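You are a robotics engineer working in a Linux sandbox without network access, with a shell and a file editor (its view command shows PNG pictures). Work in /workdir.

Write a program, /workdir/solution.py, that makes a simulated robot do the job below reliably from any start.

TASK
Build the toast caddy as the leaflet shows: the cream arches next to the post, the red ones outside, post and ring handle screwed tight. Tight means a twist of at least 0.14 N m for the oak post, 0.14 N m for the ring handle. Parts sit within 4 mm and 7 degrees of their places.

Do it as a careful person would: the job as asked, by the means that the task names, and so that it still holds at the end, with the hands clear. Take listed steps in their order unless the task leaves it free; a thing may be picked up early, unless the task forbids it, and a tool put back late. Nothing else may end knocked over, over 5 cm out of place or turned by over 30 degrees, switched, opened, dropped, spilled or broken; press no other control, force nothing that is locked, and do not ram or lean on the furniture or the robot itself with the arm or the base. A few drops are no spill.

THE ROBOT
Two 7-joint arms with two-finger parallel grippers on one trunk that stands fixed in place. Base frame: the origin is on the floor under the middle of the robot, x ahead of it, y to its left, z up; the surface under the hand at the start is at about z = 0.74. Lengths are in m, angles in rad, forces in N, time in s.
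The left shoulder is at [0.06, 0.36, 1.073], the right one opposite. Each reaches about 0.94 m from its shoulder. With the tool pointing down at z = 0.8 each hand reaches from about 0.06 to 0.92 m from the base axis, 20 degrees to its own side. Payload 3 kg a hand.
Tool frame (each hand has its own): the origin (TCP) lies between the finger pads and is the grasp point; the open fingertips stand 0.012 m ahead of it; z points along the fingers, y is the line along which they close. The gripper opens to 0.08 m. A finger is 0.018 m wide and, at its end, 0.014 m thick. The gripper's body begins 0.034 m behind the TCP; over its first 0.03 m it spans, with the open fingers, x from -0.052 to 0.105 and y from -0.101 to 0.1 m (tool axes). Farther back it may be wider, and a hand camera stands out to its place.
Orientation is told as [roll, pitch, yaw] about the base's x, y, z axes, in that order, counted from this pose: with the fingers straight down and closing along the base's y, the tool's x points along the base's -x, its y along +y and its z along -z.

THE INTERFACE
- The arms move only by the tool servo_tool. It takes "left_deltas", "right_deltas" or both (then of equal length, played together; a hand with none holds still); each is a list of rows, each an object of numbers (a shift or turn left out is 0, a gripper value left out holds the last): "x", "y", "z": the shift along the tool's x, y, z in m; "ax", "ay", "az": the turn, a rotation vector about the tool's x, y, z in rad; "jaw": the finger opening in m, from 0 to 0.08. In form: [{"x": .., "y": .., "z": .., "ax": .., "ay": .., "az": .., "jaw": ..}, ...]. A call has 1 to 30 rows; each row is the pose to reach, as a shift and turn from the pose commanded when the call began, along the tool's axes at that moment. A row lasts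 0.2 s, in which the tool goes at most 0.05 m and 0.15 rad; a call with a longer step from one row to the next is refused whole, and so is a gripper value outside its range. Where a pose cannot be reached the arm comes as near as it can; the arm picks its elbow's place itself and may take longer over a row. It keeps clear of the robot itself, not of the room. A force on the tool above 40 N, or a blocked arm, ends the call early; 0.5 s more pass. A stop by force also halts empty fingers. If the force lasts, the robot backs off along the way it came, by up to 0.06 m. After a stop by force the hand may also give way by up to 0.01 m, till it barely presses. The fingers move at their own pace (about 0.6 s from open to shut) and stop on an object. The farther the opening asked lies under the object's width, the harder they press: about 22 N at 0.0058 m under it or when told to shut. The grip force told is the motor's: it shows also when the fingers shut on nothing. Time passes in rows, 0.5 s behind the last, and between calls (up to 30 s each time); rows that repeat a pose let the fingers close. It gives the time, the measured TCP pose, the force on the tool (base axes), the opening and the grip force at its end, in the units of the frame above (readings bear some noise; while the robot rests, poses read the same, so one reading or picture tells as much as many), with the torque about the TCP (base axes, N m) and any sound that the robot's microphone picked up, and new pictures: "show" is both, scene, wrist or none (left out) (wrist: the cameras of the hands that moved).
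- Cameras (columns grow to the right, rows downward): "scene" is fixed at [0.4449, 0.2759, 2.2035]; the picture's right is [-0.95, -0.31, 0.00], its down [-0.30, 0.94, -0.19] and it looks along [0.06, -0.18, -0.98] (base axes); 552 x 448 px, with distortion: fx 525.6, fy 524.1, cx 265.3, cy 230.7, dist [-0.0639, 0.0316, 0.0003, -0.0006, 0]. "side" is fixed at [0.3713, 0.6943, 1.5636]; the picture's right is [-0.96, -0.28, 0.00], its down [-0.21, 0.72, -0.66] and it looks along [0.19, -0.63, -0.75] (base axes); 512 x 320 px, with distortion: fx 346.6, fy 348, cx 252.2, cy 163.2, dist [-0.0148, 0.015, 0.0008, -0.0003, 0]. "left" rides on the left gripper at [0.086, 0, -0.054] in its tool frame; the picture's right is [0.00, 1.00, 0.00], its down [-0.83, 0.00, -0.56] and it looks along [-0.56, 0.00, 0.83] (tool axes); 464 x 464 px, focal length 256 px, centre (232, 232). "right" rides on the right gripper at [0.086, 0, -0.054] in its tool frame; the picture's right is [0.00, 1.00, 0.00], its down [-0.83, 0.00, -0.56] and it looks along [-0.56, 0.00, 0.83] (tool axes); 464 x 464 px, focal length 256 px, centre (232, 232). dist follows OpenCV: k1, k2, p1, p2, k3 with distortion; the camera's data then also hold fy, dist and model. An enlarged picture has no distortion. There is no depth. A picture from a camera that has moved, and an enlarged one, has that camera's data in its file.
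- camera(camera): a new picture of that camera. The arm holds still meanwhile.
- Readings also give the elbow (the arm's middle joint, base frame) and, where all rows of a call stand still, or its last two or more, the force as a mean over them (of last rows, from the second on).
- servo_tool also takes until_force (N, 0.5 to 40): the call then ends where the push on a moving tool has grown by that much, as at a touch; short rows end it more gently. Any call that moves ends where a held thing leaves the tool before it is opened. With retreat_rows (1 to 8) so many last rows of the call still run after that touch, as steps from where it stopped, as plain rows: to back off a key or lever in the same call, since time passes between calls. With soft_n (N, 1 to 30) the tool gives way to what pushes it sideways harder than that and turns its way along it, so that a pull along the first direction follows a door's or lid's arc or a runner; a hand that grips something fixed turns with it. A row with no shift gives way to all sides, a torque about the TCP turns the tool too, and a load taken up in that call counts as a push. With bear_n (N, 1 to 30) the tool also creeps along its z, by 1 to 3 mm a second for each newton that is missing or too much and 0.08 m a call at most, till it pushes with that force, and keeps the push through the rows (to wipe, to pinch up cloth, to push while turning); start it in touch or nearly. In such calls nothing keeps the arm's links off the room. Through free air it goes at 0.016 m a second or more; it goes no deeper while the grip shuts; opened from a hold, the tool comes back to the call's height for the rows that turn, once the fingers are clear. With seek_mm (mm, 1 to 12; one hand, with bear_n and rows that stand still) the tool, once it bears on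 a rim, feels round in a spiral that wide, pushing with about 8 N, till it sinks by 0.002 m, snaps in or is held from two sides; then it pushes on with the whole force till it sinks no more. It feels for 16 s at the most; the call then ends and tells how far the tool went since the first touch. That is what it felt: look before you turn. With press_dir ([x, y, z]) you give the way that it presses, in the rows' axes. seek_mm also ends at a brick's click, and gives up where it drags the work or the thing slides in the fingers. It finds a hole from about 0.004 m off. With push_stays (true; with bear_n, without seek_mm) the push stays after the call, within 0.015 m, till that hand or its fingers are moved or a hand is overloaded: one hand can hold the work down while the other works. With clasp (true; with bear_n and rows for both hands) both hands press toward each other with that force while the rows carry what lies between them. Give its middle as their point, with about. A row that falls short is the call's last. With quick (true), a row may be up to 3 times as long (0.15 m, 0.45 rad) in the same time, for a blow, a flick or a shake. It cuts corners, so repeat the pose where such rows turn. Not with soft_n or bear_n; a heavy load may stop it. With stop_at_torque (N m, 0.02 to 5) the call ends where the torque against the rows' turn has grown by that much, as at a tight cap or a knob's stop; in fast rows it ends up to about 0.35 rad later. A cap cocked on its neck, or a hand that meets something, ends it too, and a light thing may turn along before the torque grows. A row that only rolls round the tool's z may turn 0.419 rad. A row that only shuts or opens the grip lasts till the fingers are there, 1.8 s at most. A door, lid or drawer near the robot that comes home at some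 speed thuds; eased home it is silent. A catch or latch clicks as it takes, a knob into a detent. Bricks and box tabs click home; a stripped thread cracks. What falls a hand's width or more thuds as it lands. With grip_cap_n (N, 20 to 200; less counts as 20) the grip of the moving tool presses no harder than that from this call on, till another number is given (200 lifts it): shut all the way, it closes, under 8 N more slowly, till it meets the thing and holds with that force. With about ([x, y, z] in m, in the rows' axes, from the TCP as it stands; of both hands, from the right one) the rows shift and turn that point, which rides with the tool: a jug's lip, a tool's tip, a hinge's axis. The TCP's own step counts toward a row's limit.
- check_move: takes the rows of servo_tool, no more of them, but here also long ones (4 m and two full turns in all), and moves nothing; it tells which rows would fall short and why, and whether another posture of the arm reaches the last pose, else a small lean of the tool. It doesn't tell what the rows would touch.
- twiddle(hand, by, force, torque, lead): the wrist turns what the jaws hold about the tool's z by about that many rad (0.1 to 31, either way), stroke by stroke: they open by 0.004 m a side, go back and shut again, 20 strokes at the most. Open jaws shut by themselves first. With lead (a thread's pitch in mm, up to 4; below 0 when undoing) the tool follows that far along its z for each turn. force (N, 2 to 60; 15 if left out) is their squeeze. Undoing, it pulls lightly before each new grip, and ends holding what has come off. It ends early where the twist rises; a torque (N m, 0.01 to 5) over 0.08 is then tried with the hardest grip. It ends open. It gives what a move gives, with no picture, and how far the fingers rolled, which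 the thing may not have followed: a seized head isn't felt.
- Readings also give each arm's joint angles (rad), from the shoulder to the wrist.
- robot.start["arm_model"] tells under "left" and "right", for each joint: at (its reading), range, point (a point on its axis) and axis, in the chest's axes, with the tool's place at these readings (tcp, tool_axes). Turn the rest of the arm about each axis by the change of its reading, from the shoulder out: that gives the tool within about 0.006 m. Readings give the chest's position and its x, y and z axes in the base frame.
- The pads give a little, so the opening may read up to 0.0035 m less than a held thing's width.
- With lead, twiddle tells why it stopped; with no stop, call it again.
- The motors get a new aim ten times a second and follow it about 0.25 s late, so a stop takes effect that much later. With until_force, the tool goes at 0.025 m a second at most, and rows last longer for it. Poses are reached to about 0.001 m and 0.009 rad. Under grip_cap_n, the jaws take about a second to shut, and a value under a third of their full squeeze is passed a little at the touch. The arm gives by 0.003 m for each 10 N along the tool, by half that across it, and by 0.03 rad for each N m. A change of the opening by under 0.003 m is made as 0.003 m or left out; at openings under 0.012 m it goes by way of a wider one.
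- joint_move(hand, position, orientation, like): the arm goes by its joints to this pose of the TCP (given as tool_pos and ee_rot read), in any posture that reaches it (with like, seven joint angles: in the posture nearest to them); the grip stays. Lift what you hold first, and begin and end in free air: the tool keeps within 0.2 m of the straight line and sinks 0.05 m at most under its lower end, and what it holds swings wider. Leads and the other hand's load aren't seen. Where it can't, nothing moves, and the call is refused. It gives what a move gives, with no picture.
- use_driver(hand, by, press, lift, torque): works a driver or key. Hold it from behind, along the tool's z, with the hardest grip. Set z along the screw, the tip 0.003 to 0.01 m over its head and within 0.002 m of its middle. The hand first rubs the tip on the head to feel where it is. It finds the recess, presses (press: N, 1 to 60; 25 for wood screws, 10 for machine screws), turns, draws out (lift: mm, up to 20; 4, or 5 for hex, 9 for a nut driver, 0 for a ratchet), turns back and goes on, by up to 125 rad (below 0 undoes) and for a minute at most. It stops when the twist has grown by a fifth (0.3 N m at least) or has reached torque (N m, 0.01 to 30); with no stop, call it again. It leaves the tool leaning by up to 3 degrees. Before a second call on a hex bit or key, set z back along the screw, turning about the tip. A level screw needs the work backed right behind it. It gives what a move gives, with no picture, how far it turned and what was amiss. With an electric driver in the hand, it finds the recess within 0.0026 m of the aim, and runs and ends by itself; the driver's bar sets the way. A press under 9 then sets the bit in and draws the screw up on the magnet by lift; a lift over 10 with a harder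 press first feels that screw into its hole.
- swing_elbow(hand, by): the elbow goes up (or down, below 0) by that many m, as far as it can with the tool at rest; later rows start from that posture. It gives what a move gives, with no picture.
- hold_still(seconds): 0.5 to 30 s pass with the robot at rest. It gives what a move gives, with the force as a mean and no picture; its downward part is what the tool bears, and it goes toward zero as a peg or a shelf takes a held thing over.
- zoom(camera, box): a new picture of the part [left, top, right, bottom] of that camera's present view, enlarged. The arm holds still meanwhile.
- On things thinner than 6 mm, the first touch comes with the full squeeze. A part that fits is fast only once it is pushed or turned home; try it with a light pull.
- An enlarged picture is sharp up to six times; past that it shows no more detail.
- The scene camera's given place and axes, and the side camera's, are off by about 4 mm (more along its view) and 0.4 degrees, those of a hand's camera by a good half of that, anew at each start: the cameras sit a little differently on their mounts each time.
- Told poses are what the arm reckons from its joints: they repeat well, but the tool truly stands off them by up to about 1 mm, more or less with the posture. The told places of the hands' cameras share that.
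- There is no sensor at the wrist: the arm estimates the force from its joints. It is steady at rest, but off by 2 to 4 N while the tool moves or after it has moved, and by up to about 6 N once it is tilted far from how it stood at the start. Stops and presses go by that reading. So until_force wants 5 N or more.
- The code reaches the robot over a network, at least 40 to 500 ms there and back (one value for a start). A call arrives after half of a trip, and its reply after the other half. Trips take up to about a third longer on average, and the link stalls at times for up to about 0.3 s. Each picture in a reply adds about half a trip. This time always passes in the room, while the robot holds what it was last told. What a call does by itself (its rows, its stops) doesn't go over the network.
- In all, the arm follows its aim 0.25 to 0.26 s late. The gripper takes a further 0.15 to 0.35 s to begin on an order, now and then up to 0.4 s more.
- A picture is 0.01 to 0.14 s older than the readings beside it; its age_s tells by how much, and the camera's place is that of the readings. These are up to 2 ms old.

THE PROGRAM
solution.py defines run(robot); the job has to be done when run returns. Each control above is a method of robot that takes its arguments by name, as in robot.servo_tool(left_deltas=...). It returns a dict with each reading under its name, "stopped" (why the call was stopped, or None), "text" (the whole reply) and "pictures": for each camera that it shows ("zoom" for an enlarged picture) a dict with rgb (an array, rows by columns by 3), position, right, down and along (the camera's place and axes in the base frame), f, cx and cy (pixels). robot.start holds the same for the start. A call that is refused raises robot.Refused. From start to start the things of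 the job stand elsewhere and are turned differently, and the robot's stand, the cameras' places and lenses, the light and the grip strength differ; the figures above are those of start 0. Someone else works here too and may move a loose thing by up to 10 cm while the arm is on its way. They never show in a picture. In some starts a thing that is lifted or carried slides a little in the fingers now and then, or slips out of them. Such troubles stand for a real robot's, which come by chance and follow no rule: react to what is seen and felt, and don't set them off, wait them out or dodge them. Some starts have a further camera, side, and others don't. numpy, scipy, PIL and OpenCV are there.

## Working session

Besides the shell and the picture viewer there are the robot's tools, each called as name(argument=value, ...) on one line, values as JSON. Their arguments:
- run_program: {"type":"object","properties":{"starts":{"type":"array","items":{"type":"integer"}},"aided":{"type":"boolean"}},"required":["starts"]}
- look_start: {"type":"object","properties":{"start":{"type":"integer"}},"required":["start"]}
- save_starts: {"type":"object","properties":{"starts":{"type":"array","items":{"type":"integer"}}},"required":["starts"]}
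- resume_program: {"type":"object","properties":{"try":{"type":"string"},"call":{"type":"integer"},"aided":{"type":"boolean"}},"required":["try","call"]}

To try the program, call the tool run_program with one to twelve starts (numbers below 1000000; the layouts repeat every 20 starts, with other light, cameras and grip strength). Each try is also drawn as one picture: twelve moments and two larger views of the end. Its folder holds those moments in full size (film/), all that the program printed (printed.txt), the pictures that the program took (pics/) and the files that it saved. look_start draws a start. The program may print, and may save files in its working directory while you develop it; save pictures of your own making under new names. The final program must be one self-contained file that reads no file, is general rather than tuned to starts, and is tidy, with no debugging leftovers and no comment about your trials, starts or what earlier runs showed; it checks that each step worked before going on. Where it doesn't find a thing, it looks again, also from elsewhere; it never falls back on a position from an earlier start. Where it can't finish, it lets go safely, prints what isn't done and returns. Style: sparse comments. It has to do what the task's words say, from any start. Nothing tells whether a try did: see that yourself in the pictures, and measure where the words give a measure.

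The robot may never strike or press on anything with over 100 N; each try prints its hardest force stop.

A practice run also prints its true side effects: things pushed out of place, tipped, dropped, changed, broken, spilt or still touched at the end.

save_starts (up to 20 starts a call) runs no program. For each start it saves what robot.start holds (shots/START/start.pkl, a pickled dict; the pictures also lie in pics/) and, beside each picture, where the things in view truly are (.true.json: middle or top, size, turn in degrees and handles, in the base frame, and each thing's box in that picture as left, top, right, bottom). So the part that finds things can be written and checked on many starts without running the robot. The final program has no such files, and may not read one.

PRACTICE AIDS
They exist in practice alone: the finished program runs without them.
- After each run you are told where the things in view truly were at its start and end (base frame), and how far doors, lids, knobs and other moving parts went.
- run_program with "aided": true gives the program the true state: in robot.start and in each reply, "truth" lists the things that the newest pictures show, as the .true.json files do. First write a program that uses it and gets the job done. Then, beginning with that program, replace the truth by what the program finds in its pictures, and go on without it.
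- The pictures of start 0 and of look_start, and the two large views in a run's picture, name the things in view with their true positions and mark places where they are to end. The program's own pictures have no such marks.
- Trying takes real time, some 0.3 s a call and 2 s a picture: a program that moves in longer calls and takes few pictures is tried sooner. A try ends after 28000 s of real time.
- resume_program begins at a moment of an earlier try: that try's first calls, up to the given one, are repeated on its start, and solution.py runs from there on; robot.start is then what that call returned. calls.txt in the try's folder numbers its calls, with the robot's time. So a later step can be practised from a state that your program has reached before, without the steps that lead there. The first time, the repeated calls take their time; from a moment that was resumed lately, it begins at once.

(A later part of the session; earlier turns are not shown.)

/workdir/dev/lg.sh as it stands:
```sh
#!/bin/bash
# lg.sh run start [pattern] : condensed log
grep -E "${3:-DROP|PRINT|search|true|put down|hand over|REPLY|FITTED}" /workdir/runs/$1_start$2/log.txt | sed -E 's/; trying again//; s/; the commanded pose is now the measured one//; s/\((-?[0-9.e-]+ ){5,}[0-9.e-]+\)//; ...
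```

run_program(starts=[40,42,43,45,47,48,50,51,52,53,56,58])

```text
start 40: the program ran to its end; ended at 1041 s after 589 calls; force stops 0; side effects: none; picture: runs/019_start40/film.png
truly, at the start (base frame, m): toast caddy base middle [0.606, -0.022, 0.755], turned 12.0 degrees; tall arch middle [0.537, 0.334, 0.795], turned -90.0 degrees; tall arch middle [0.537, 0.264, 0.795], turned -90.0 degrees; low arch middle [0.537, 0.369, 0.785], turned -90.0 degrees; low arch middle [0.537, 0.299, 0.785], turned -90.0 degrees; tall arch middle [0.517, -0.287, 0.795], turned -88.0 degrees; tall arch middle [0.519, -0.322, 0.795], turned -88.0 degrees; low arch middle [0.516, -0.252, 0.785], turned -88.0 degrees; low arch middle [0.52, -0.356, 0.785], turned -88.0 degrees; crumb tray middle [0.683, 0.173, 0.747], turned -29.0 degrees; butter pot middle [0.716, 0.438, 0.768], turned -101.0 degrees; crumb tray middle [0.635, -0.213, 0.755], turned 123.0 degrees; jam pot middle [0.71, -0.362, 0.768], turned -88.0 degrees; oak post middle [0.647, 0.412, 0.81], turned -90.0 degrees; ring handle middle [0.664, -0.438, 0.752], turned 178.0 degrees; teal drying board middle [0.594, -0.322, 0.753], turned -88.0 degrees
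truly, at the end (base frame, m): toast caddy base middle [0.582, -0.027, 0.755], turned 11.0 degrees; tall arch middle [0.523, -0.038, 0.8], turned 11.0 degrees; tall arch middle [0.64, -0.016, 0.8], turned 11.0 degrees; low arch middle [0.478, -0.047, 0.789], turned 11.0 degrees; low arch middle [0.664, -0.011, 0.789], turned 11.0 degrees; tall arch middle [0.621, -0.02, 0.8], turned -169.0 degrees; tall arch middle [0.542, -0.034, 0.8], turned -169.0 degrees; low arch middle [0.501, -0.042, 0.789], turned -169.0 degrees; low arch middle [0.686, -0.006, 0.789], turned -169.0 degrees; crumb tray middle [0.652, -0.013, 0.759], turned -169.0 degrees; butter pot middle [0.732, 0.003, 0.772], turned 156.0 degrees; crumb tray middle [0.509, -0.04, 0.759], turned 11.0 degrees; jam pot middle [0.431, -0.056, 0.772], turned -47.0 degrees; oak post middle [0.582, -0.027, 0.82], turned 46.0 degrees; ring handle middle [0.582, -0.027, 0.903], turned 11.0 degrees; teal drying board middle [0.594, -0.322, 0.753], turned -88.0 degrees
The toast caddy is built.

start 42: the program ran to its end; ended at 1158 s after 568 calls; force stops 0; side effects: none; picture: runs/019_start42/film.png
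truly, at the start (base frame, m): toast caddy base middle [0.644, 0.06, 0.755], turned -103.0 degrees; tall arch middle [0.525, 0.386, 0.795], turned -85.0 degrees; tall arch middle [0.532, 0.316, 0.795], turned -85.0 degrees; low arch middle [0.522, 0.421, 0.785], turned -85.0 degrees; low arch middle [0.528, 0.351, 0.785], turned -85.0 degrees; tall arch middle [0.52, -0.237, 0.795], turned -90.0 degrees; tall arch middle [0.52, -0.272, 0.795], turned -90.0 degrees; low arch middle [0.52, -0.202, 0.785], turned -90.0 degrees; low arch middle [0.52, -0.307, 0.785], turned -90.0 degrees; crumb tray middle [0.659, 0.357, 0.755], turned -85.0 degrees; butter pot middle [0.756, 0.353, 0.768], turned 19.0 degrees; crumb tray middle [0.658, -0.214, 0.755], turned -151.0 degrees; jam pot middle [0.71, -0.32, 0.768], turned -90.0 degrees; oak post middle [0.627, 0.474, 0.81], turned -85.0 degrees; ring handle middle [0.61, -0.358, 0.757], turned -111.0 degrees; teal drying board middle [0.599, 0.396, 0.753], turned -85.0 degrees
truly, at the end (base frame, m): toast caddy base middle [0.645, 0.059, 0.755], turned -104.0 degrees; tall arch middle [0.655, 0.098, 0.8], turned 76.0 degrees; tall arch middle [0.661, 0.119, 0.8], turned 76.0 degrees; low arch middle [0.665, 0.141, 0.789], turned 76.0 degrees; low arch middle [0.671, 0.162, 0.789], turned 76.0 degrees; tall arch middle [0.629, -0.001, 0.8], turned -104.0 degrees; tall arch middle [0.634, 0.02, 0.8], turned -104.0 degrees; low arch middle [0.624, -0.023, 0.789], turned -104.0 degrees; low arch middle [0.618, -0.043, 0.789], turned -104.0 degrees; crumb tray middle [0.627, -0.011, 0.759], turned 76.0 degrees; butter pot middle [0.683, 0.207, 0.772], turned 81.0 degrees; crumb tray middle [0.663, 0.13, 0.759], turned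 -104.0 degrees; jam pot middle [0.607, -0.089, 0.772], turned 41.0 degrees; oak post middle [0.645, 0.059, 0.82], turned 34.0 degrees; ring handle middle [0.645, 0.059, 0.903], turned 75.0 degrees; teal drying board middle [0.6, 0.396, 0.753], turned -85.0 degrees
The toast caddy is built.

start 43: the program ran to its end; ended at 994 s after 562 calls; force stops 0; side effects: none; picture: runs/019_start43/film.png
truly, at the start (base frame, m): toast caddy base middle [0.55, 0.057, 0.755], turned 82.0 degrees; tall arch middle [0.366, 0.376, 0.795], turned -91.0 degrees; tall arch middle [0.365, 0.306, 0.795], turned -91.0 degrees; low arch middle [0.367, 0.411, 0.785], turned -91.0 degrees; low arch middle [0.365, 0.341, 0.785], turned -91.0 degrees; tall arch middle [0.37, -0.237, 0.795], turned -90.0 degrees; tall arch middle [0.37, -0.272, 0.795], turned -90.0 degrees; low arch middle [0.37, -0.202, 0.785], turned -90.0 degrees; low arch middle [0.37, -0.307, 0.785], turned -90.0 degrees; crumb tray middle [0.478, 0.336, 0.755], turned -123.0 degrees; butter pot middle [0.578, 0.466, 0.768], turned 31.0 degrees; crumb tray middle [0.522, -0.242, 0.755], turned -16.0 degrees; jam pot middle [0.56, -0.32, 0.768], turned -90.0 degrees; oak post middle [0.478, 0.452, 0.81], turned -91.0 degrees; ring handle middle [0.452, -0.428, 0.749], turned 146.0 degrees; teal drying board middle [0.445, -0.275, 0.753], turned -90.0 degrees
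truly, at the end (base frame, m): toast caddy base middle [0.548, 0.056, 0.755], turned 81.0 degrees; tall arch middle [0.553, 0.093, 0.8], turned 81.0 degrees; tall arch middle [0.557, 0.115, 0.8], turned 81.0 degrees; low arch middle [0.561, 0.137, 0.789], turned 81.0 degrees; low arch middle [0.563, 0.161, 0.789], turned -99.0 degrees; tall arch middle [0.542, 0.019, 0.8], turned -99.0 degrees; tall arch middle [0.539, -0.003, 0.8], turned -99.0 degrees; low arch middle [0.535, -0.028, 0.789], turned -99.0 degrees; low arch middle [0.532, -0.049, 0.789], turned -98.0 degrees; crumb tray middle [0.559, 0.128, 0.759], turned -99.0 degrees; butter pot middle [0.571, 0.206, 0.772], turned 75.0 degrees; crumb tray middle [0.538, -0.017, 0.759], turned -98.0 degrees; jam pot middle [0.525, -0.095, 0.772], turned -106.0 degrees; oak post middle [0.548, 0.056, 0.82], turned -10.0 degrees; ring handle middle [0.548, 0.056, 0.903], turned -99.0 degrees; teal drying board middle [0.441, 0.378, 0.753], turned -91.0 degrees
The toast caddy is built.

start 45: the program ran to its end; ended at 1078 s after 594 calls; force stops 0; side effects: none; picture: runs/019_start45/film.png
truly, at the start (base frame, m): toast caddy base middle [0.63, 0.05, 0.755], turned -90.0 degrees; tall arch middle [0.52, 0.372, 0.795], turned -90.0 degrees; tall arch middle [0.52, 0.302, 0.795], turned -90.0 degrees; low arch middle [0.52, 0.407, 0.785], turned -90.0 degrees; low arch middle [0.52, 0.337, 0.785], turned -90.0 degrees; tall arch middle [0.52, -0.237, 0.795], turned -90.0 degrees; tall arch middle [0.52, -0.272, 0.795], turned -90.0 degrees; low arch middle [0.52, -0.202, 0.785], turned -90.0 degrees; low arch middle [0.52, -0.307, 0.785], turned -90.0 degrees; crumb tray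 middle [0.685, 0.298, 0.755], turned 117.0 degrees; butter pot middle [0.484, 0.494, 0.765], turned -40.0 degrees; crumb tray middle [0.676, -0.198, 0.755], turned -150.0 degrees; jam pot middle [0.71, -0.32, 0.768], turned -90.0 degrees; oak post middle [0.63, 0.45, 0.81], turned -90.0 degrees; ring handle middle [0.544, -0.357, 0.757], turned -107.0 degrees; teal drying board middle [0.595, -0.275, 0.753], turned -90.0 degrees
truly, at the end (base frame, m): toast caddy base middle [0.629, 0.053, 0.755], turned -90.0 degrees; tall arch middle [0.629, 0.013, 0.8], turned 90.0 degrees; tall arch middle [0.628, 0.09, 0.8], turned -90.0 degrees; low arch middle [0.629, 0.158, 0.789], turned -90.0 degrees; low arch middle [0.629, 0.135, 0.789], turned 90.0 degrees; tall arch middle [0.629, 0.112, 0.8], turned 90.0 degrees; tall arch middle [0.629, -0.007, 0.8], turned 90.0 degrees; low arch middle [0.629, -0.032, 0.789], turned 90.0 degrees; low arch middle [0.629, -0.053, 0.789], turned 90.0 degrees; crumb tray middle [0.628, 0.126, 0.759], turned 90.0 degrees; butter pot middle [0.629, 0.205, 0.772], turned 41.0 degrees; crumb tray middle [0.629, -0.02, 0.759], turned 91.0 degrees; jam pot middle [0.629, -0.1, 0.772], turned 0.0 degrees; oak post middle [0.629, 0.053, 0.82], turned -155.0 degrees; ring handle middle [0.629, 0.053, 0.903], turned -89.0 degrees; teal drying board middle [0.595, 0.375, 0.753], turned -90.0 degrees
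The toast caddy is built.

start 47: the program ran to its end; ended at 1103 s after 646 calls; force stops 0; side effects: none; picture: runs/019_start47/film.png
truly, at the start (base frame, m): toast caddy base middle [0.569, 0.09, 0.755], turned -88.0 degrees; tall arch middle [0.42, 0.422, 0.795], turned -90.0 degrees; tall arch middle [0.42, 0.352, 0.795], turned -90.0 degrees; low arch middle [0.42, 0.457, 0.785], turned -90.0 degrees; low arch middle [0.42, 0.387, 0.785], turned -90.0 degrees; tall arch middle [0.423, -0.184, 0.795], turned -91.0 degrees; tall arch middle [0.422, -0.219, 0.795], turned -91.0 degrees; low arch middle [0.423, -0.149, 0.785], turned -91.0 degrees; low arch middle [0.422, -0.254, 0.785], turned -91.0 degrees; crumb tray middle [0.571, 0.333, 0.755], turned 6.0 degrees; butter pot middle [0.603, 0.515, 0.768], turned -119.0 degrees; crumb tray middle [0.534, -0.219, 0.755], turned -75.0 degrees; jam pot middle [0.611, -0.27, 0.768], turned -91.0 degrees; oak post middle [0.53, 0.5, 0.81], turned -90.0 degrees; ring handle middle [0.532, -0.323, 0.757], turned 165.0 degrees; teal drying board middle [0.495, 0.425, 0.753], turned -90.0 degrees
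truly, at the end (base frame, m): toast caddy base middle [0.568, 0.092, 0.755], turned -88.0 degrees; tall arch middle [0.567, 0.132, 0.8], turned -88.0 degrees; tall arch middle [0.569, 0.054, 0.8], turned -88.0 degrees; low arch middle [0.565, 0.176, 0.789], turned -88.0 degrees; low arch middle [0.564, 0.197, 0.789], turned -88.0 degrees; tall arch middle [0.566, 0.154, 0.8], turned 92.0 degrees; tall arch middle [0.57, 0.032, 0.8], turned 92.0 degrees; low arch middle [0.57, 0.009, 0.789], turned 92.0 degrees; low arch middle [0.571, -0.014, 0.789], turned 91.0 degrees; crumb tray middle [0.57, 0.019, 0.759], turned -88.0 degrees; butter pot middle [0.563, 0.245, 0.772], turned -138.0 degrees; crumb tray middle [0.566, 0.165, 0.759], turned 92.0 degrees; jam pot middle [0.573, -0.062, 0.772], turned -77.0 degrees; oak post middle [0.568, 0.092, 0.82], turned -48.0 degrees; ring handle middle [0.568, 0.092, 0.903], turned -89.0 degrees; teal drying board middle [0.495, 0.425, 0.753], turned -90.0 degrees
The toast caddy is built.

start 48: the program ran to its end; ended at 1113 s after 591 calls; force stops 0; side effects: none; picture: runs/019_start48/film.png
truly, at the start (base frame, m): toast caddy base middle [0.48, -0.1, 0.755], turned -90.0 degrees; tall arch middle [0.365, 0.21, 0.795], turned -85.0 degrees; tall arch middle [0.372, 0.14, 0.795], turned -85.0 degrees; low arch middle [0.362, 0.245, 0.785], turned -85.0 degrees; low arch middle [0.368, 0.175, 0.785], turned -85.0 degrees; tall arch middle [0.364, -0.376, 0.795], turned -89.0 degrees; tall arch middle [0.365, -0.411, 0.795], turned -89.0 degrees; low arch middle [0.363, -0.341, 0.785], turned -89.0 degrees; low arch middle [0.365, -0.446, 0.785], turned -89.0 degrees; crumb tray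 middle [0.567, 0.21, 0.755], turned 166.0 degrees; butter pot middle [0.59, 0.134, 0.768], turned 7.0 degrees; crumb tray middle [0.537, -0.348, 0.755], turned 0.0 degrees; jam pot middle [0.556, -0.456, 0.768], turned -89.0 degrees; oak post middle [0.468, 0.297, 0.81], turned -85.0 degrees; ring handle middle [0.341, -0.529, 0.752], turned 173.0 degrees; teal drying board middle [0.44, -0.413, 0.753], turned -89.0 degrees
truly, at the end (base frame, m): toast caddy base middle [0.483, -0.103, 0.755], turned -92.0 degrees; tall arch middle [0.485, -0.043, 0.8], turned 88.0 degrees; tall arch middle [0.484, -0.063, 0.8], turned -92.0 degrees; low arch middle [0.48, -0.209, 0.789], turned 88.0 degrees; low arch middle [0.486, 0.003, 0.789], turned -92.0 degrees; tall arch middle [0.481, -0.165, 0.8], turned -92.0 degrees; tall arch middle [0.481, -0.143, 0.8], turned -91.0 degrees; low arch middle [0.48, -0.187, 0.789], turned -92.0 degrees; low arch middle [0.486, -0.021, 0.789], turned -92.0 degrees; crumb tray middle [0.486, -0.029, 0.759], turned 88.0 degrees; butter pot middle [0.487, 0.051, 0.772], turned 99.0 degrees; crumb tray middle [0.482, -0.176, 0.759], turned -92.0 degrees; jam pot middle [0.478, -0.255, 0.772], turned -121.0 degrees; oak post middle [0.483, -0.103, 0.82], turned -129.0 degrees; ring handle middle [0.483, -0.103, 0.903], turned 88.0 degrees; teal drying board middle [0.44, -0.413, 0.753], turned -89.0 degrees
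The toast caddy is built.

start 50: the program ran to its end; ended at 1031 s after 556 calls; force stops 0; side effects: none; picture: runs/019_start50/film.png
truly, at the start (base frame, m): toast caddy base middle [0.671, 0.103, 0.755], turned 133.0 degrees; tall arch middle [0.57, 0.422, 0.795], turned -90.0 degrees; tall arch middle [0.57, 0.352, 0.795], turned -90.0 degrees; low arch middle [0.57, 0.457, 0.785], turned -90.0 degrees; low arch middle [0.57, 0.387, 0.785], turned -90.0 degrees; tall arch middle [0.572, -0.18, 0.795], turned -92.0 degrees; tall arch middle [0.57, -0.215, 0.795], turned -92.0 degrees; low arch middle [0.573, -0.145, 0.785], turned -92.0 degrees; low arch middle [0.569, -0.25, 0.785], turned -92.0 degrees; crumb tray middle [0.771, 0.399, 0.755], turned -169.0 degrees; butter pot middle [0.77, 0.544, 0.765], turned 126.0 degrees; crumb tray middle [0.734, -0.174, 0.755], turned 36.0 degrees; jam pot middle [0.758, -0.271, 0.768], turned -92.0 degrees; oak post middle [0.68, 0.5, 0.81], turned -90.0 degrees; ring handle middle [0.582, -0.307, 0.757], turned -99.0 degrees; teal drying board middle [0.645, -0.221, 0.753], turned -92.0 degrees
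truly, at the end (base frame, m): toast caddy base middle [0.645, 0.134, 0.755], turned 132.0 degrees; tall arch middle [0.673, 0.104, 0.8], turned -48.0 degrees; tall arch middle [0.687, 0.087, 0.8], turned -48.0 degrees; low arch middle [0.716, 0.055, 0.789], turned -48.0 degrees; low arch middle [0.702, 0.072, 0.789], turned -48.0 degrees; tall arch middle [0.62, 0.162, 0.8], turned 132.0 degrees; tall arch middle [0.606, 0.179, 0.8], turned 132.0 degrees; low arch middle [0.59, 0.195, 0.789], turned 132.0 degrees; low arch middle [0.575, 0.214, 0.789], turned 132.0 degrees; crumb tray middle [0.597, 0.188, 0.759], turned -48.0 degrees; butter pot middle [0.542, 0.248, 0.772], turned -17.0 degrees; crumb tray middle [0.694, 0.08, 0.759], turned 133.0 degrees; jam pot middle [0.747, 0.021, 0.772], turned 74.0 degrees; oak post middle [0.645, 0.134, 0.82], turned -48.0 degrees; ring handle middle [0.645, 0.134, 0.903], turned -48.0 degrees; teal drying board middle [0.645, 0.425, 0.753], turned -90.0 degrees
The toast caddy is built.

start 51: the program ran to its end; ended at 5337 s after 6243 calls; force stops 0; side effects: none; picture: runs/019_start51/film.png
truly, at the start (base frame, m): toast caddy base middle [0.658, -0.054, 0.755], turned 179.0 degrees; tall arch middle [0.579, 0.287, 0.795], turned -90.0 degrees; tall arch middle [0.579, 0.217, 0.795], turned -90.0 degrees; low arch middle [0.578, 0.322, 0.785], turned -90.0 degrees; low arch middle [0.579, 0.252, 0.785], turned -90.0 degrees; tall arch middle [0.575, -0.305, 0.795], turned -100.0 degrees; tall arch middle [0.568, -0.34, 0.795], turned -100.0 degrees; low arch middle [0.581, -0.271, 0.785], turned -100.0 degrees; low arch middle [0.562, -0.374, 0.785], turned -100.0 degrees;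 crumb tray middle [0.732, 0.26, 0.755], turned 158.0 degrees; butter pot middle [0.564, 0.374, 0.768], turned -98.0 degrees; crumb tray middle [0.694, -0.245, 0.753], turned -120.0 degrees; jam pot middle [0.748, -0.386, 0.768], turned -114.0 degrees; oak post middle [0.688, 0.366, 0.81], turned -90.0 degrees; ring handle middle [0.646, -0.477, 0.754], turned 15.0 degrees; teal drying board middle [0.654, 0.291, 0.753], turned -90.0 degrees
truly, at the end (base frame, m): toast caddy base middle [0.603, -0.052, 0.755], turned 177.0 degrees; tall arch middle [0.544, -0.049, 0.8], turned -3.0 degrees; tall arch middle [0.566, -0.051, 0.8], turned -3.0 degrees; low arch middle [0.521, -0.048, 0.789], turned -3.0 degrees; low arch middle [0.498, -0.047, 0.789], turned -3.0 degrees; tall arch middle [0.641, -0.054, 0.8], turned 177.0 degrees; tall arch middle [0.663, -0.056, 0.8], turned 177.0 degrees; low arch middle [0.685, -0.056, 0.789], turned 177.0 degrees; low arch middle [0.709, -0.058, 0.789], turned 177.0 degrees; crumb tray middle [0.677, -0.056, 0.759], turned 177.0 degrees; butter pot middle [0.451, -0.043, 0.772], turned -18.0 degrees; crumb tray middle [0.531, -0.048, 0.759], turned -3.0 degrees; jam pot middle [0.791, -0.211, 0.76], turned -116.0 degrees; oak post middle [0.603, -0.052, 0.82], turned 0.0 degrees; ring handle middle [0.646, -0.477, 0.754], turned 15.0 degrees; teal drying board middle [0.641, -0.356, 0.753], turned -100.0 degrees
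Not done: the jam pot could not be fitted. Not fitted: 1 jam pot, 1 ring handle

start 52: the program ran to its end; ended at 1087 s after 642 calls; force stops 0; side effects: none; picture: runs/019_start52/film.png
truly, at the start (base frame, m): toast caddy base middle [0.596, -0.004, 0.755], turned 160.0 degrees; tall arch middle [0.532, 0.401, 0.795], turned -90.0 degrees; tall arch middle [0.532, 0.331, 0.795], turned -90.0 degrees; low arch middle [0.532, 0.436, 0.785], turned -90.0 degrees; low arch middle [0.532, 0.366, 0.785], turned -90.0 degrees; tall arch middle [0.551, -0.226, 0.795], turned -96.0 degrees; tall arch middle [0.547, -0.261, 0.795], turned -96.0 degrees; low arch middle [0.554, -0.191, 0.785], turned -96.0 degrees; low arch middle [0.543, -0.295, 0.785], turned -96.0 degrees; crumb tray middle [0.632, 0.213, 0.747], turned -143.0 degrees; butter pot middle [0.752, 0.265, 0.76], turned -163.0 degrees; crumb tray middle [0.69, -0.207, 0.755], turned 129.0 degrees; jam pot middle [0.693, -0.307, 0.768], turned 64.0 degrees; oak post middle [0.642, 0.479, 0.81], turned -90.0 degrees; ring handle middle [0.643, -0.38, 0.757], turned -178.0 degrees; teal drying board middle [0.621, -0.271, 0.753], turned -96.0 degrees
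truly, at the end (base frame, m): toast caddy base middle [0.595, -0.005, 0.755], turned 160.0 degrees; tall arch middle [0.539, 0.015, 0.8], turned -20.0 degrees; tall arch middle [0.56, 0.008, 0.8], turned -20.0 degrees; low arch middle [0.518, 0.024, 0.789], turned -20.0 degrees; low arch middle [0.495, 0.032, 0.789], turned -20.0 degrees; tall arch middle [0.633, -0.02, 0.8], turned 160.0 degrees; tall arch middle [0.651, -0.026, 0.8], turned 160.0 degrees; low arch middle [0.674, -0.034, 0.789], turned 160.0 degrees; low arch middle [0.694, -0.042, 0.789], turned 160.0 degrees; crumb tray middle [0.663, -0.03, 0.759], turned -21.0 degrees; butter pot middle [0.451, 0.047, 0.772], turned -142.0 degrees; crumb tray middle [0.526, 0.019, 0.761], turned -22.0 degrees; jam pot middle [0.737, -0.058, 0.772], turned 156.0 degrees; oak post middle [0.595, -0.005, 0.82], turned 10.0 degrees; ring handle middle [0.595, -0.005, 0.903], turned -20.0 degrees; teal drying board middle [0.607, 0.404, 0.753], turned -90.0 degrees
The toast caddy is built.

start 53: the program ran to its end; ended at 1198 s after 721 calls; force stops 0; side effects: none; picture: runs/019_start53/film.png
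truly, at the start (base frame, m): toast caddy base middle [0.566, 0.003, 0.755], turned -77.0 degrees; tall arch middle [0.42, 0.322, 0.795], turned -90.0 degrees; tall arch middle [0.42, 0.252, 0.795], turned -90.0 degrees; low arch middle [0.42, 0.357, 0.785], turned -90.0 degrees; low arch middle [0.42, 0.287, 0.785], turned -90.0 degrees; tall arch middle [0.42, -0.287, 0.795], turned -90.0 degrees; tall arch middle [0.42, -0.322, 0.795], turned -90.0 degrees; low arch middle [0.42, -0.252, 0.785], turned -90.0 degrees; low arch middle [0.42, -0.357, 0.785], turned -90.0 degrees; crumb tray middle [0.55, 0.322, 0.755], turned -74.0 degrees; butter pot middle [0.627, 0.445, 0.765], turned -55.0 degrees; crumb tray middle [0.577, -0.269, 0.755], turned -52.0 degrees; jam pot middle [0.556, -0.366, 0.768], turned -93.0 degrees; oak post middle [0.53, 0.4, 0.81], turned -90.0 degrees; ring handle middle [0.46, -0.461, 0.751], turned 27.0 degrees; teal drying board middle [0.495, 0.325, 0.753], turned -90.0 degrees
truly, at the end (base frame, m): toast caddy base middle [0.565, 0.004, 0.755], turned -77.0 degrees; tall arch middle [0.578, -0.056, 0.8], turned -77.0 degrees; tall arch middle [0.574, -0.032, 0.8], turned 103.0 degrees; low arch middle [0.583, -0.078, 0.789], turned -77.0 degrees; low arch middle [0.589, -0.099, 0.789], turned -77.0 degrees; tall arch middle [0.558, 0.041, 0.8], turned 103.0 degrees; tall arch middle [0.553, 0.062, 0.8], turned 103.0 degrees; low arch middle [0.547, 0.085, 0.789], turned 103.0 degrees; low arch middle [0.542, 0.108, 0.789], turned 103.0 degrees; crumb tray middle [0.549, 0.075, 0.759], turned -78.0 degrees; butter pot middle [0.532, 0.153, 0.772], turned 154.0 degrees; crumb tray middle [0.581, -0.066, 0.759], turned -77.0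 degrees; jam pot middle [0.599, -0.145, 0.772], turned -113.0 degrees; oak post middle [0.565, 0.004, 0.82], turned -49.0 degrees; ring handle middle [0.565, 0.004, 0.903], turned -77.0 degrees; teal drying board middle [0.495, 0.326, 0.753], turned -90.0 degrees
The toast caddy is built.

start 56: the program ran to its end; ended at 1118 s after 653 calls; force stops 0; side effects: none; picture: runs/019_start56/film.png
truly, at the start (base frame, m): toast caddy base middle [0.547, -0.103, 0.755], turned -113.0 degrees; tall arch middle [0.473, 0.241, 0.795], turned -94.0 degrees; tall arch middle [0.468, 0.171, 0.795], turned -94.0 degrees; low arch middle [0.476, 0.275, 0.785], turned -94.0 degrees; low arch middle [0.47, 0.206, 0.785], turned -94.0 degrees; tall arch middle [0.47, -0.387, 0.795], turned -90.0 degrees; tall arch middle [0.47, -0.422, 0.795], turned -90.0 degrees; low arch middle [0.47, -0.352, 0.785], turned -90.0 degrees; low arch middle [0.47, -0.457, 0.785], turned -90.0 degrees; crumb tray middle [0.61, 0.218, 0.755], turned -116.0 degrees; butter pot middle [0.689, 0.18, 0.768], turned 62.0 degrees; crumb tray middle [0.6, -0.38, 0.755], turned -90.0 degrees; jam pot middle [0.66, -0.47, 0.768], turned -90.0 degrees; oak post middle [0.589, 0.31, 0.81], turned -94.0 degrees; ring handle middle [0.529, -0.561, 0.749], turned -94.0 degrees; teal drying board middle [0.545, -0.425, 0.753], turned -90.0 degrees
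truly, at the end (base frame, m): toast caddy base middle [0.544, -0.102, 0.755], turned -114.0 degrees; tall arch middle [0.519, -0.159, 0.8], turned 66.0 degrees; tall arch middle [0.528, -0.139, 0.8], turned 66.0 degrees; low arch middle [0.501, -0.199, 0.789], turned 66.0 degrees; low arch middle [0.587, -0.006, 0.789], turned 66.0 degrees; tall arch middle [0.568, -0.048, 0.8], turned -114.0 degrees; tall arch middle [0.56, -0.066, 0.8], turned -114.0 degrees; low arch middle [0.51, -0.179, 0.789], turned -114.0 degrees; low arch middle [0.578, -0.025, 0.789], turned -114.0 degrees; crumb tray middle [0.514, -0.169, 0.759], turned 66.0 degrees; butter pot middle [0.607, 0.037, 0.772], turned 89.0 degrees; crumb tray middle [0.574, -0.037, 0.759], turned 66.0 degrees; jam pot middle [0.482, -0.242, 0.772], turned -37.0 degrees; oak post middle [0.544, -0.102, 0.82], turned 164.0 degrees; ring handle middle [0.544, -0.102, 0.903], turned 66.0 degrees; teal drying board middle [0.545, -0.425, 0.753], turned -90.0 degrees
The toast caddy is built.

start 58: the program ran to its end; ended at 1082 s after 586 calls; force stops 0; side effects: none; picture: runs/019_start58/film.png
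truly, at the start (base frame, m): toast caddy base middle [0.597, -0.013, 0.755], turned 166.0 degrees; tall arch middle [0.52, 0.272, 0.795], turned -90.0 degrees; tall arch middle [0.52, 0.202, 0.795], turned -90.0 degrees; low arch middle [0.52, 0.307, 0.785], turned -90.0 degrees; low arch middle [0.52, 0.237, 0.785], turned -90.0 degrees; tall arch middle [0.505, -0.296, 0.795], turned -81.0 degrees; tall arch middle [0.511, -0.331, 0.795], turned -81.0 degrees; low arch middle [0.499, -0.262, 0.785], turned -81.0 degrees; low arch middle [0.516, -0.365, 0.785], turned -81.0 degrees; crumb tray middle [0.724, 0.193, 0.755], turned -170.0 degrees; butter pot middle [0.735, 0.341, 0.768], turned -14.0 degrees; crumb tray middle [0.611, -0.261, 0.755], turned -50.0 degrees; jam pot middle [0.689, -0.352, 0.768], turned 113.0 degrees; oak post middle [0.63, 0.35, 0.81], turned -90.0 degrees; ring handle middle [0.525, -0.509, 0.749], turned 107.0 degrees; teal drying board middle [0.585, -0.322, 0.753], turned -81.0 degrees
truly, at the end (base frame, m): toast caddy base middle [0.597, -0.015, 0.755], turned 165.0 degrees; tall arch middle [0.56, -0.005, 0.8], turned -15.0 degrees; tall arch middle [0.539, 0.0, 0.8], turned -15.0 degrees; low arch middle [0.494, 0.012, 0.789], turned -15.0 degrees; low arch middle [0.517, 0.005, 0.789], turned -15.0 degrees; tall arch middle [0.657, -0.031, 0.8], turned 165.0 degrees; tall arch middle [0.638, -0.026, 0.8], turned 165.0 degrees; low arch middle [0.678, -0.037, 0.789], turned 165.0 degrees; low arch middle [0.699, -0.042, 0.789], turned 165.0 degrees; crumb tray middle [0.668, -0.034, 0.759], turned 165.0 degrees; butter pot middle [0.449, 0.024, 0.772], turned -63.0 degrees; crumb tray middle [0.527, 0.004, 0.759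], turned 164.0 degrees; jam pot middle [0.744, -0.054, 0.772], turned 133.0 degrees; oak post middle [0.597, -0.015, 0.82], turned -2.0 degrees; ring handle middle [0.597, -0.015, 0.903], turned -14.0 degrees; teal drying board middle [0.585, -0.322, 0.753], turned -81.0 degrees
The toast caddy is built.
```

```bash
cd /workdir/dev; for s in 40 42 43 45 47 48 50 52 53 56 58; do echo "== $s"; grep -E "PRINT|put down|hand over|REPLY|met|nudge|search|short|no reach" ../runs/019_start$s/log.txt | grep -v "is built" | sed -E 's/; trying again//; s/\((-?[0-9.e-]+ ){5,}[0-9.e-]+\)//' | cut -c1-150 | head -14; done; echo; ./lg.sh 019 51 "PRINT|search|put down|hand over|REPLY|FITTED|chose|met|nudge" | head -50
```

```text
== 40
55 t276 put down [636 -212 756] 47.2
242 t858 hand over 0
== 42
57 t310 put down [659 355 756] 45.7
174 t776 REPLY servo_tool right hand out of reach, approached as far as the arm can: row 1 (row 1: the arm is stretched; short by 0.026 m and 0.0 rad)
200 t861     no reach right [609 113 1012] [0.06 0.08 -1.00] 1.0 right hand would fall short: row 6 (row 6: the arm would meet the other arm; short by
230 t958 hand over 0
== 43
53 t260 put down [405 175 747] 0.77
224 t806 hand over 0
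== 45
258 t893 hand over 0
== 47
48 t240     no reach left [420 420 1080] [0.00 0.00 -1.00] 0.079 left hand would fall short: row 1 (row 1: the arm would meet the other arm; short by 
54 t270 put down [440 0 747] 0.64
60 t305 REPLY servo_tool stopped in row 4 (left hand): the held thing left the tool; the commanded pose is now the measured one
61 t309 PRINT the crumb tray slipped out of the fingers
68 t339 search crumb tray 0.86 [440 31 748] [-0.02 0.00 1.00]  #37 #38 #39 #40
194 t737 REPLY servo_tool stopped in row 3 (left hand): the held thing left the tool; the commanded pose is now the measured one
195 t740 PRINT the red arch slipped out of the fingers
202 t766 search red arch 0.63 [420 387 786] [0.01 -0.00 1.00]  #100 #101 #102 #103
269 t939 hand over 1
== 48
53 t286 put down [537 -348 756] 0.13
248 t916 hand over 0
== 50
220 t845 hand over 0
== 52
62 t284 PRINT the crumb tray does not show in its place
69 t320 search crumb tray 0.94 [521 19 765] [-0.01 0.03 1.00]  #40 #41 #42 #43
74 t345 met [-0.6 -0.3 -7.2] [-1.7 -4.9 -1.8] [1.1 0.8 -1.5] [0.02 0.21 -0.15] (-0.0023 0.0097)
75 t346 PRINT the fingers met something on the way to the crumb tray
82 t374 search crumb tray 0.94 [523 19 765] [0.00 0.01 1.00]  #47 #48 #49 #50
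87 t392 met [-0.4 0.4 -8.1] [4.2 -4.5 -0.2] [0.10 -0.50 0.90] [0.10 0.09 -0.04] (-0.0016 0.0019)
88 t393 PRINT the fingers met something on the way to the crumb tray
95 t429 search crumb tray 1.1 [522 19 766] [0.00 0.01 1.00]  #54 #55 #56 #57
96 t449 nudge right [470 47 781] [487 36 781] [0.18 -0.03 -0.98]
97 t459 PRINT no crumb tray in sight that can be picked up
104 t482 search crumb tray 0.81 [526 18 763] [0.00 0.06 1.00]  #59 #60 #61 #62
261 t927 hand over 1
== 53
53 t242 put down [755 350 747] 2.5
74 t309 REPLY servo_tool stopped in row 3 (left hand): the held thing left the tool; the commanded pose is now the measured one
75 t312 PRINT the cream arch slipped out of the fingers
82 t335 search cream arch 0.84 [458 202 755] [0.03 -1.00 0.02]  #44 #45 #46 #47
88 t360 hand over 4
108 t436 REPLY servo_tool stopped in row 3 (left hand): the held thing left the tool; the commanded pose is now the measured one
109 t440 PRINT the cream arch slipped out of the fingers
116 t462 search cream arch 0.75 [448 317 788] [-0.18 -0.60 0.78]  #60 #61 #62 #63
152 t572 REPLY servo_tool stopped in row 3 (right hand): the held thing left the tool; the commanded pose is now the measured one
153 t575 PRINT the cream arch slipped out of the fingers
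160 t604 search cream arch 0.83 [421 -319 798] [0.01 0.06 1.00]  #81 #82 #83 #84
203 t708 REPLY servo_tool left hand out of reach, approached as far as the arm can: row 1 (row 1: the arm is stretched; short by 0.008 m and 0.0 rad)
288 t969 REPLY servo_tool stopped in row 6 (right hand): the held thing left the tool; the commanded pose is now the measured one
289 t973 PRINT the ring handle slipped out of the fingers
== 56
39 t221 put down [615 -245 747] 2.5
45 t242 REPLY servo_tool stopped in row 3 (right hand): the held thing left the tool; the commanded pose is now the measured one
46 t245 PRINT the crumb tray slipped out of the fingers
53 t269 search crumb tray 1.0 [614 -246 748] [-0.02 0.00 1.00]  #31 #32 #33 #34
60 t301     no reach left [645 -121 981] [-0.09 0.11 -0.99] 0.32 left hand would fall short: row 7, 8, 9, 10 (row 7: the arm would meet the other arm;
75 t349     no reach left [720 385 755] [0.00 -0.00 -1.00] 0.0086 left hand would fall short: row 6, 7, 8, 9 (row 6: joint 3, 7 at its end (1 is at th
76 t349 put down [720 385 747] 90.0
83 t386     no reach right [629 -126 949] [-0.27 -0.10 -0.96] 0.54 right hand would fall short: row 5, 6, 7, 8, 9 (row 5: the arm would meet the other
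143 t568 REPLY servo_tool stopped in row 3 (left hand): the held thing left the tool; the commanded pose is now the measured one
144 t572 PRINT the cream arch slipped out of the fingers
151 t602 search cream arch 0.79 [472 244 797] [-0.00 0.05 1.00]  #75 #76 #77 #78
248 t904     no reach left [552 -251 991] [0.03 -0.00 -1.00] 0.46 left hand would fall short: row 7, 8 (row 7: the arm would meet the other arm; short
249 t904     no reach left [561 -226 1014] [0.05 0.01 -1.00] 0.55 left hand would fall short: row 10, 11 (row 10: the arm would meet the other arm; sh
250 t904     no reach left [569 -214 1024] [0.03 0.01 -1.00] 0.55 left hand would fall short: row 10, 11 (row 10: the arm would meet the other arm; sh
== 58
53 t276 put down [615 -140 747] 45.9
208 t799     no reach right [742 -54 788] [-0.27 0.21 -0.94] 0.45 right hand would fall short: row 6, 7, 8 (row 6: joint 1 at its end (1 is at the sho
214 t819     no reach right [743 -54 787] [-0.27 0.21 -0.94] 0.45 right hand would fall short: row 9, 10, 11 (row 9: joint 1 at its end (1 is at the s
230 t872 hand over 0
255 t1025 PRINT the ring handle does not show in its place
262 t1057 search ring handle 0.83 [597 -16 904] [0.00 -0.01 1.00]  #127 #128 #129 #130
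264 t1057     no reach right [714 -64 980] [-0.25 0.10 -0.96] 0.66 right hand would fall short: row 3 (row 3: joint 1 at its end (1 is at the shoulder

9 t45 chose left oak post [688 367 809] 4.0 16 0.025 [0 0 102] [0.02 0.01 -1.00]
[oak ok] 35 t204 chose left crumb tray [732 259 752] 2.8 1 0.046 [15.0 0.0 17.0] [0.04 -0.01 -1.00]
[crumb ok] 50 t245 chose right crumb tray [694 -247 751] 2.2 1 0.046 [0.0 0.0 17.0] [0.09 -0.21 -0.97]
[crumb ok] 65 t303 chose right cream arch [573 -305 796] 4.1 2 0.005 [31 0 90] [-0.42 0.09 -0.90]
[cream ok] 80 t346 chose right cream arch [567 -339 796] 3.7 2 0.005 [40 0 85] [-0.54 0.12 -0.83]
[cream ok] 99 t396 chose left cream arch [578 218 795] 4.1 2 0.005 [31 0 90] [-0.45 0.02 -0.89]
[cream ok] 114 t435 chose left cream arch [578 287 795] 3.8 2 0.005 [31 0 90] [-0.45 0.02 -0.89]
[cream ok] 129 t475 chose right red arch [579 -271 784] 3.7 2 0.005 [40 0 64] [-0.53 0.12 -0.84]
[red ok] 144 t517 chose right red arch [560 -374 785] 3.7 2 0.005 [40 0 64] [-0.56 0.12 -0.82]
[red ok] 159 t564 chose left red arch [577 322 784] 3.7 2 0.005 [40 0 64] [-0.56 0.01 -0.83]
[red ok] 174 t604 chose left red arch [578 252 784] 3.8 2 0.005 [40 0 64] [-0.56 0.01 -0.83]
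[red ok] 189 t646 chose left butter pot [565 373 764] 3.6 5 0.052 [0 0 34] [-0.04 -0.35 -0.94]
[butter ok] 204 t693 chose right jam pot [746 -386 767] 3.1 1 0.052 [0 0 34] [0.31 0.01 -0.95]
210 t708 put down [790 -210 760] 0.7
255 t719 chose right jam pot [789 -210 760] 1.6 0 0.052 [0 0 20] [-0.01 -0.00 -1.00]
259 t753 PRINT the jam pot is not where it was
266 t779 search jam pot 0.56 [715 -209 760] [-0.00 0.01 1.00]  ..#113
311 t779 chose right jam pot [715 -209 760] 1.6 0 0.052 [0 0 20] [0.01 -0.00 -1.00]
316 t824 put down [790 -210 760] 0.045
361 t834 chose right jam pot [790 -210 759] 1.7 0 0.052 [0 0 20] [0.00 0.00 -1.00]
366 t875 put down [790 -210 760] 0.52
411 t885 chose right jam pot [790 -210 760] 1.6 0 0.052 [0 0 20] [-0.00 -0.00 -1.00]
416 t934 put down [790 -210 760] 0.42
461 t944 chose right jam pot [791 -210 759] 1.6 0 0.052 [0 0 20] [0.00 -0.00 -1.00]
466 t984 put down [790 -210 760] 0.31
511 t994 chose right jam pot [790 -210 760] 1.7 0 0.052 [0 0 20] [-0.0 0.0 -1.0]
516 t1031 put down [790 -210 760] 2.2
517 t1040 PRINT the place for the jam pot is out of reach
563 t1043 chose right jam pot [790 -210 760] 1.7 0 0.052 [0 0 20] [-0.00 0.00 -1.00]
568 t1080 put down [790 -210 760] 0.51
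613 t1090 chose right jam pot [790 -211 760] 1.7 0 0.052 [0 0 20] [-0.00 0.00 -1.00]
618 t1131 put down [790 -210 760] 0.54
663 t1140 chose right jam pot [790 -211 760] 1.6 0 0.052 [0 0 20] [0.00 0.00 -1.00]
668 t1176 put down [790 -210 760] 0.31
713 t1186 chose right jam pot [791 -210 760] 1.6 0 0.052 [0 0 20] [0.00 0.00 -1.00]
718 t1225 put down [790 -210 760] 0.4
763 t1235 chose right jam pot [790 -210 759] 1.6 0 0.052 [0 0 20] [0.00 -0.00 -1.00]
768 t1274 put down [790 -210 760] 0.56
769 t1284 PRINT the place for the jam pot is out of reach
815 t1286 chose right jam pot [790 -210 760] 1.6 0 0.052 [0 0 20] [-0.00 0.00 -1.00]
820 t1325 put down [790 -210 760] 0.86
865 t1334 chose right jam pot [790 -210 760] 1.6 0 0.052 [0 0 20] [-0.00 0.00 -1.00]
870 t1372 put down [790 -210 760] 0.51
915 t1382 chose right jam pot [790 -210 760] 1.6 0 0.052 [0 0 20] [0.00 0.00 -1.00]
920 t1422 put down [790 -210 760] 0.67
965 t1431 chose right jam pot [790 -209 760] 1.6 0 0.052 [0 0 20] [0.00 0.00 -1.00]
970 t1470 put down [790 -210 760] 0.11
1015 t1479 chose right jam pot [790 -210 760] 1.6 0 0.052 [0 0 20] [-0.00 0.00 -1.00]
1020 t1515 put down [790 -210 760] 0.79
1021 t1525 PRINT the place for the jam pot is out of reach
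```

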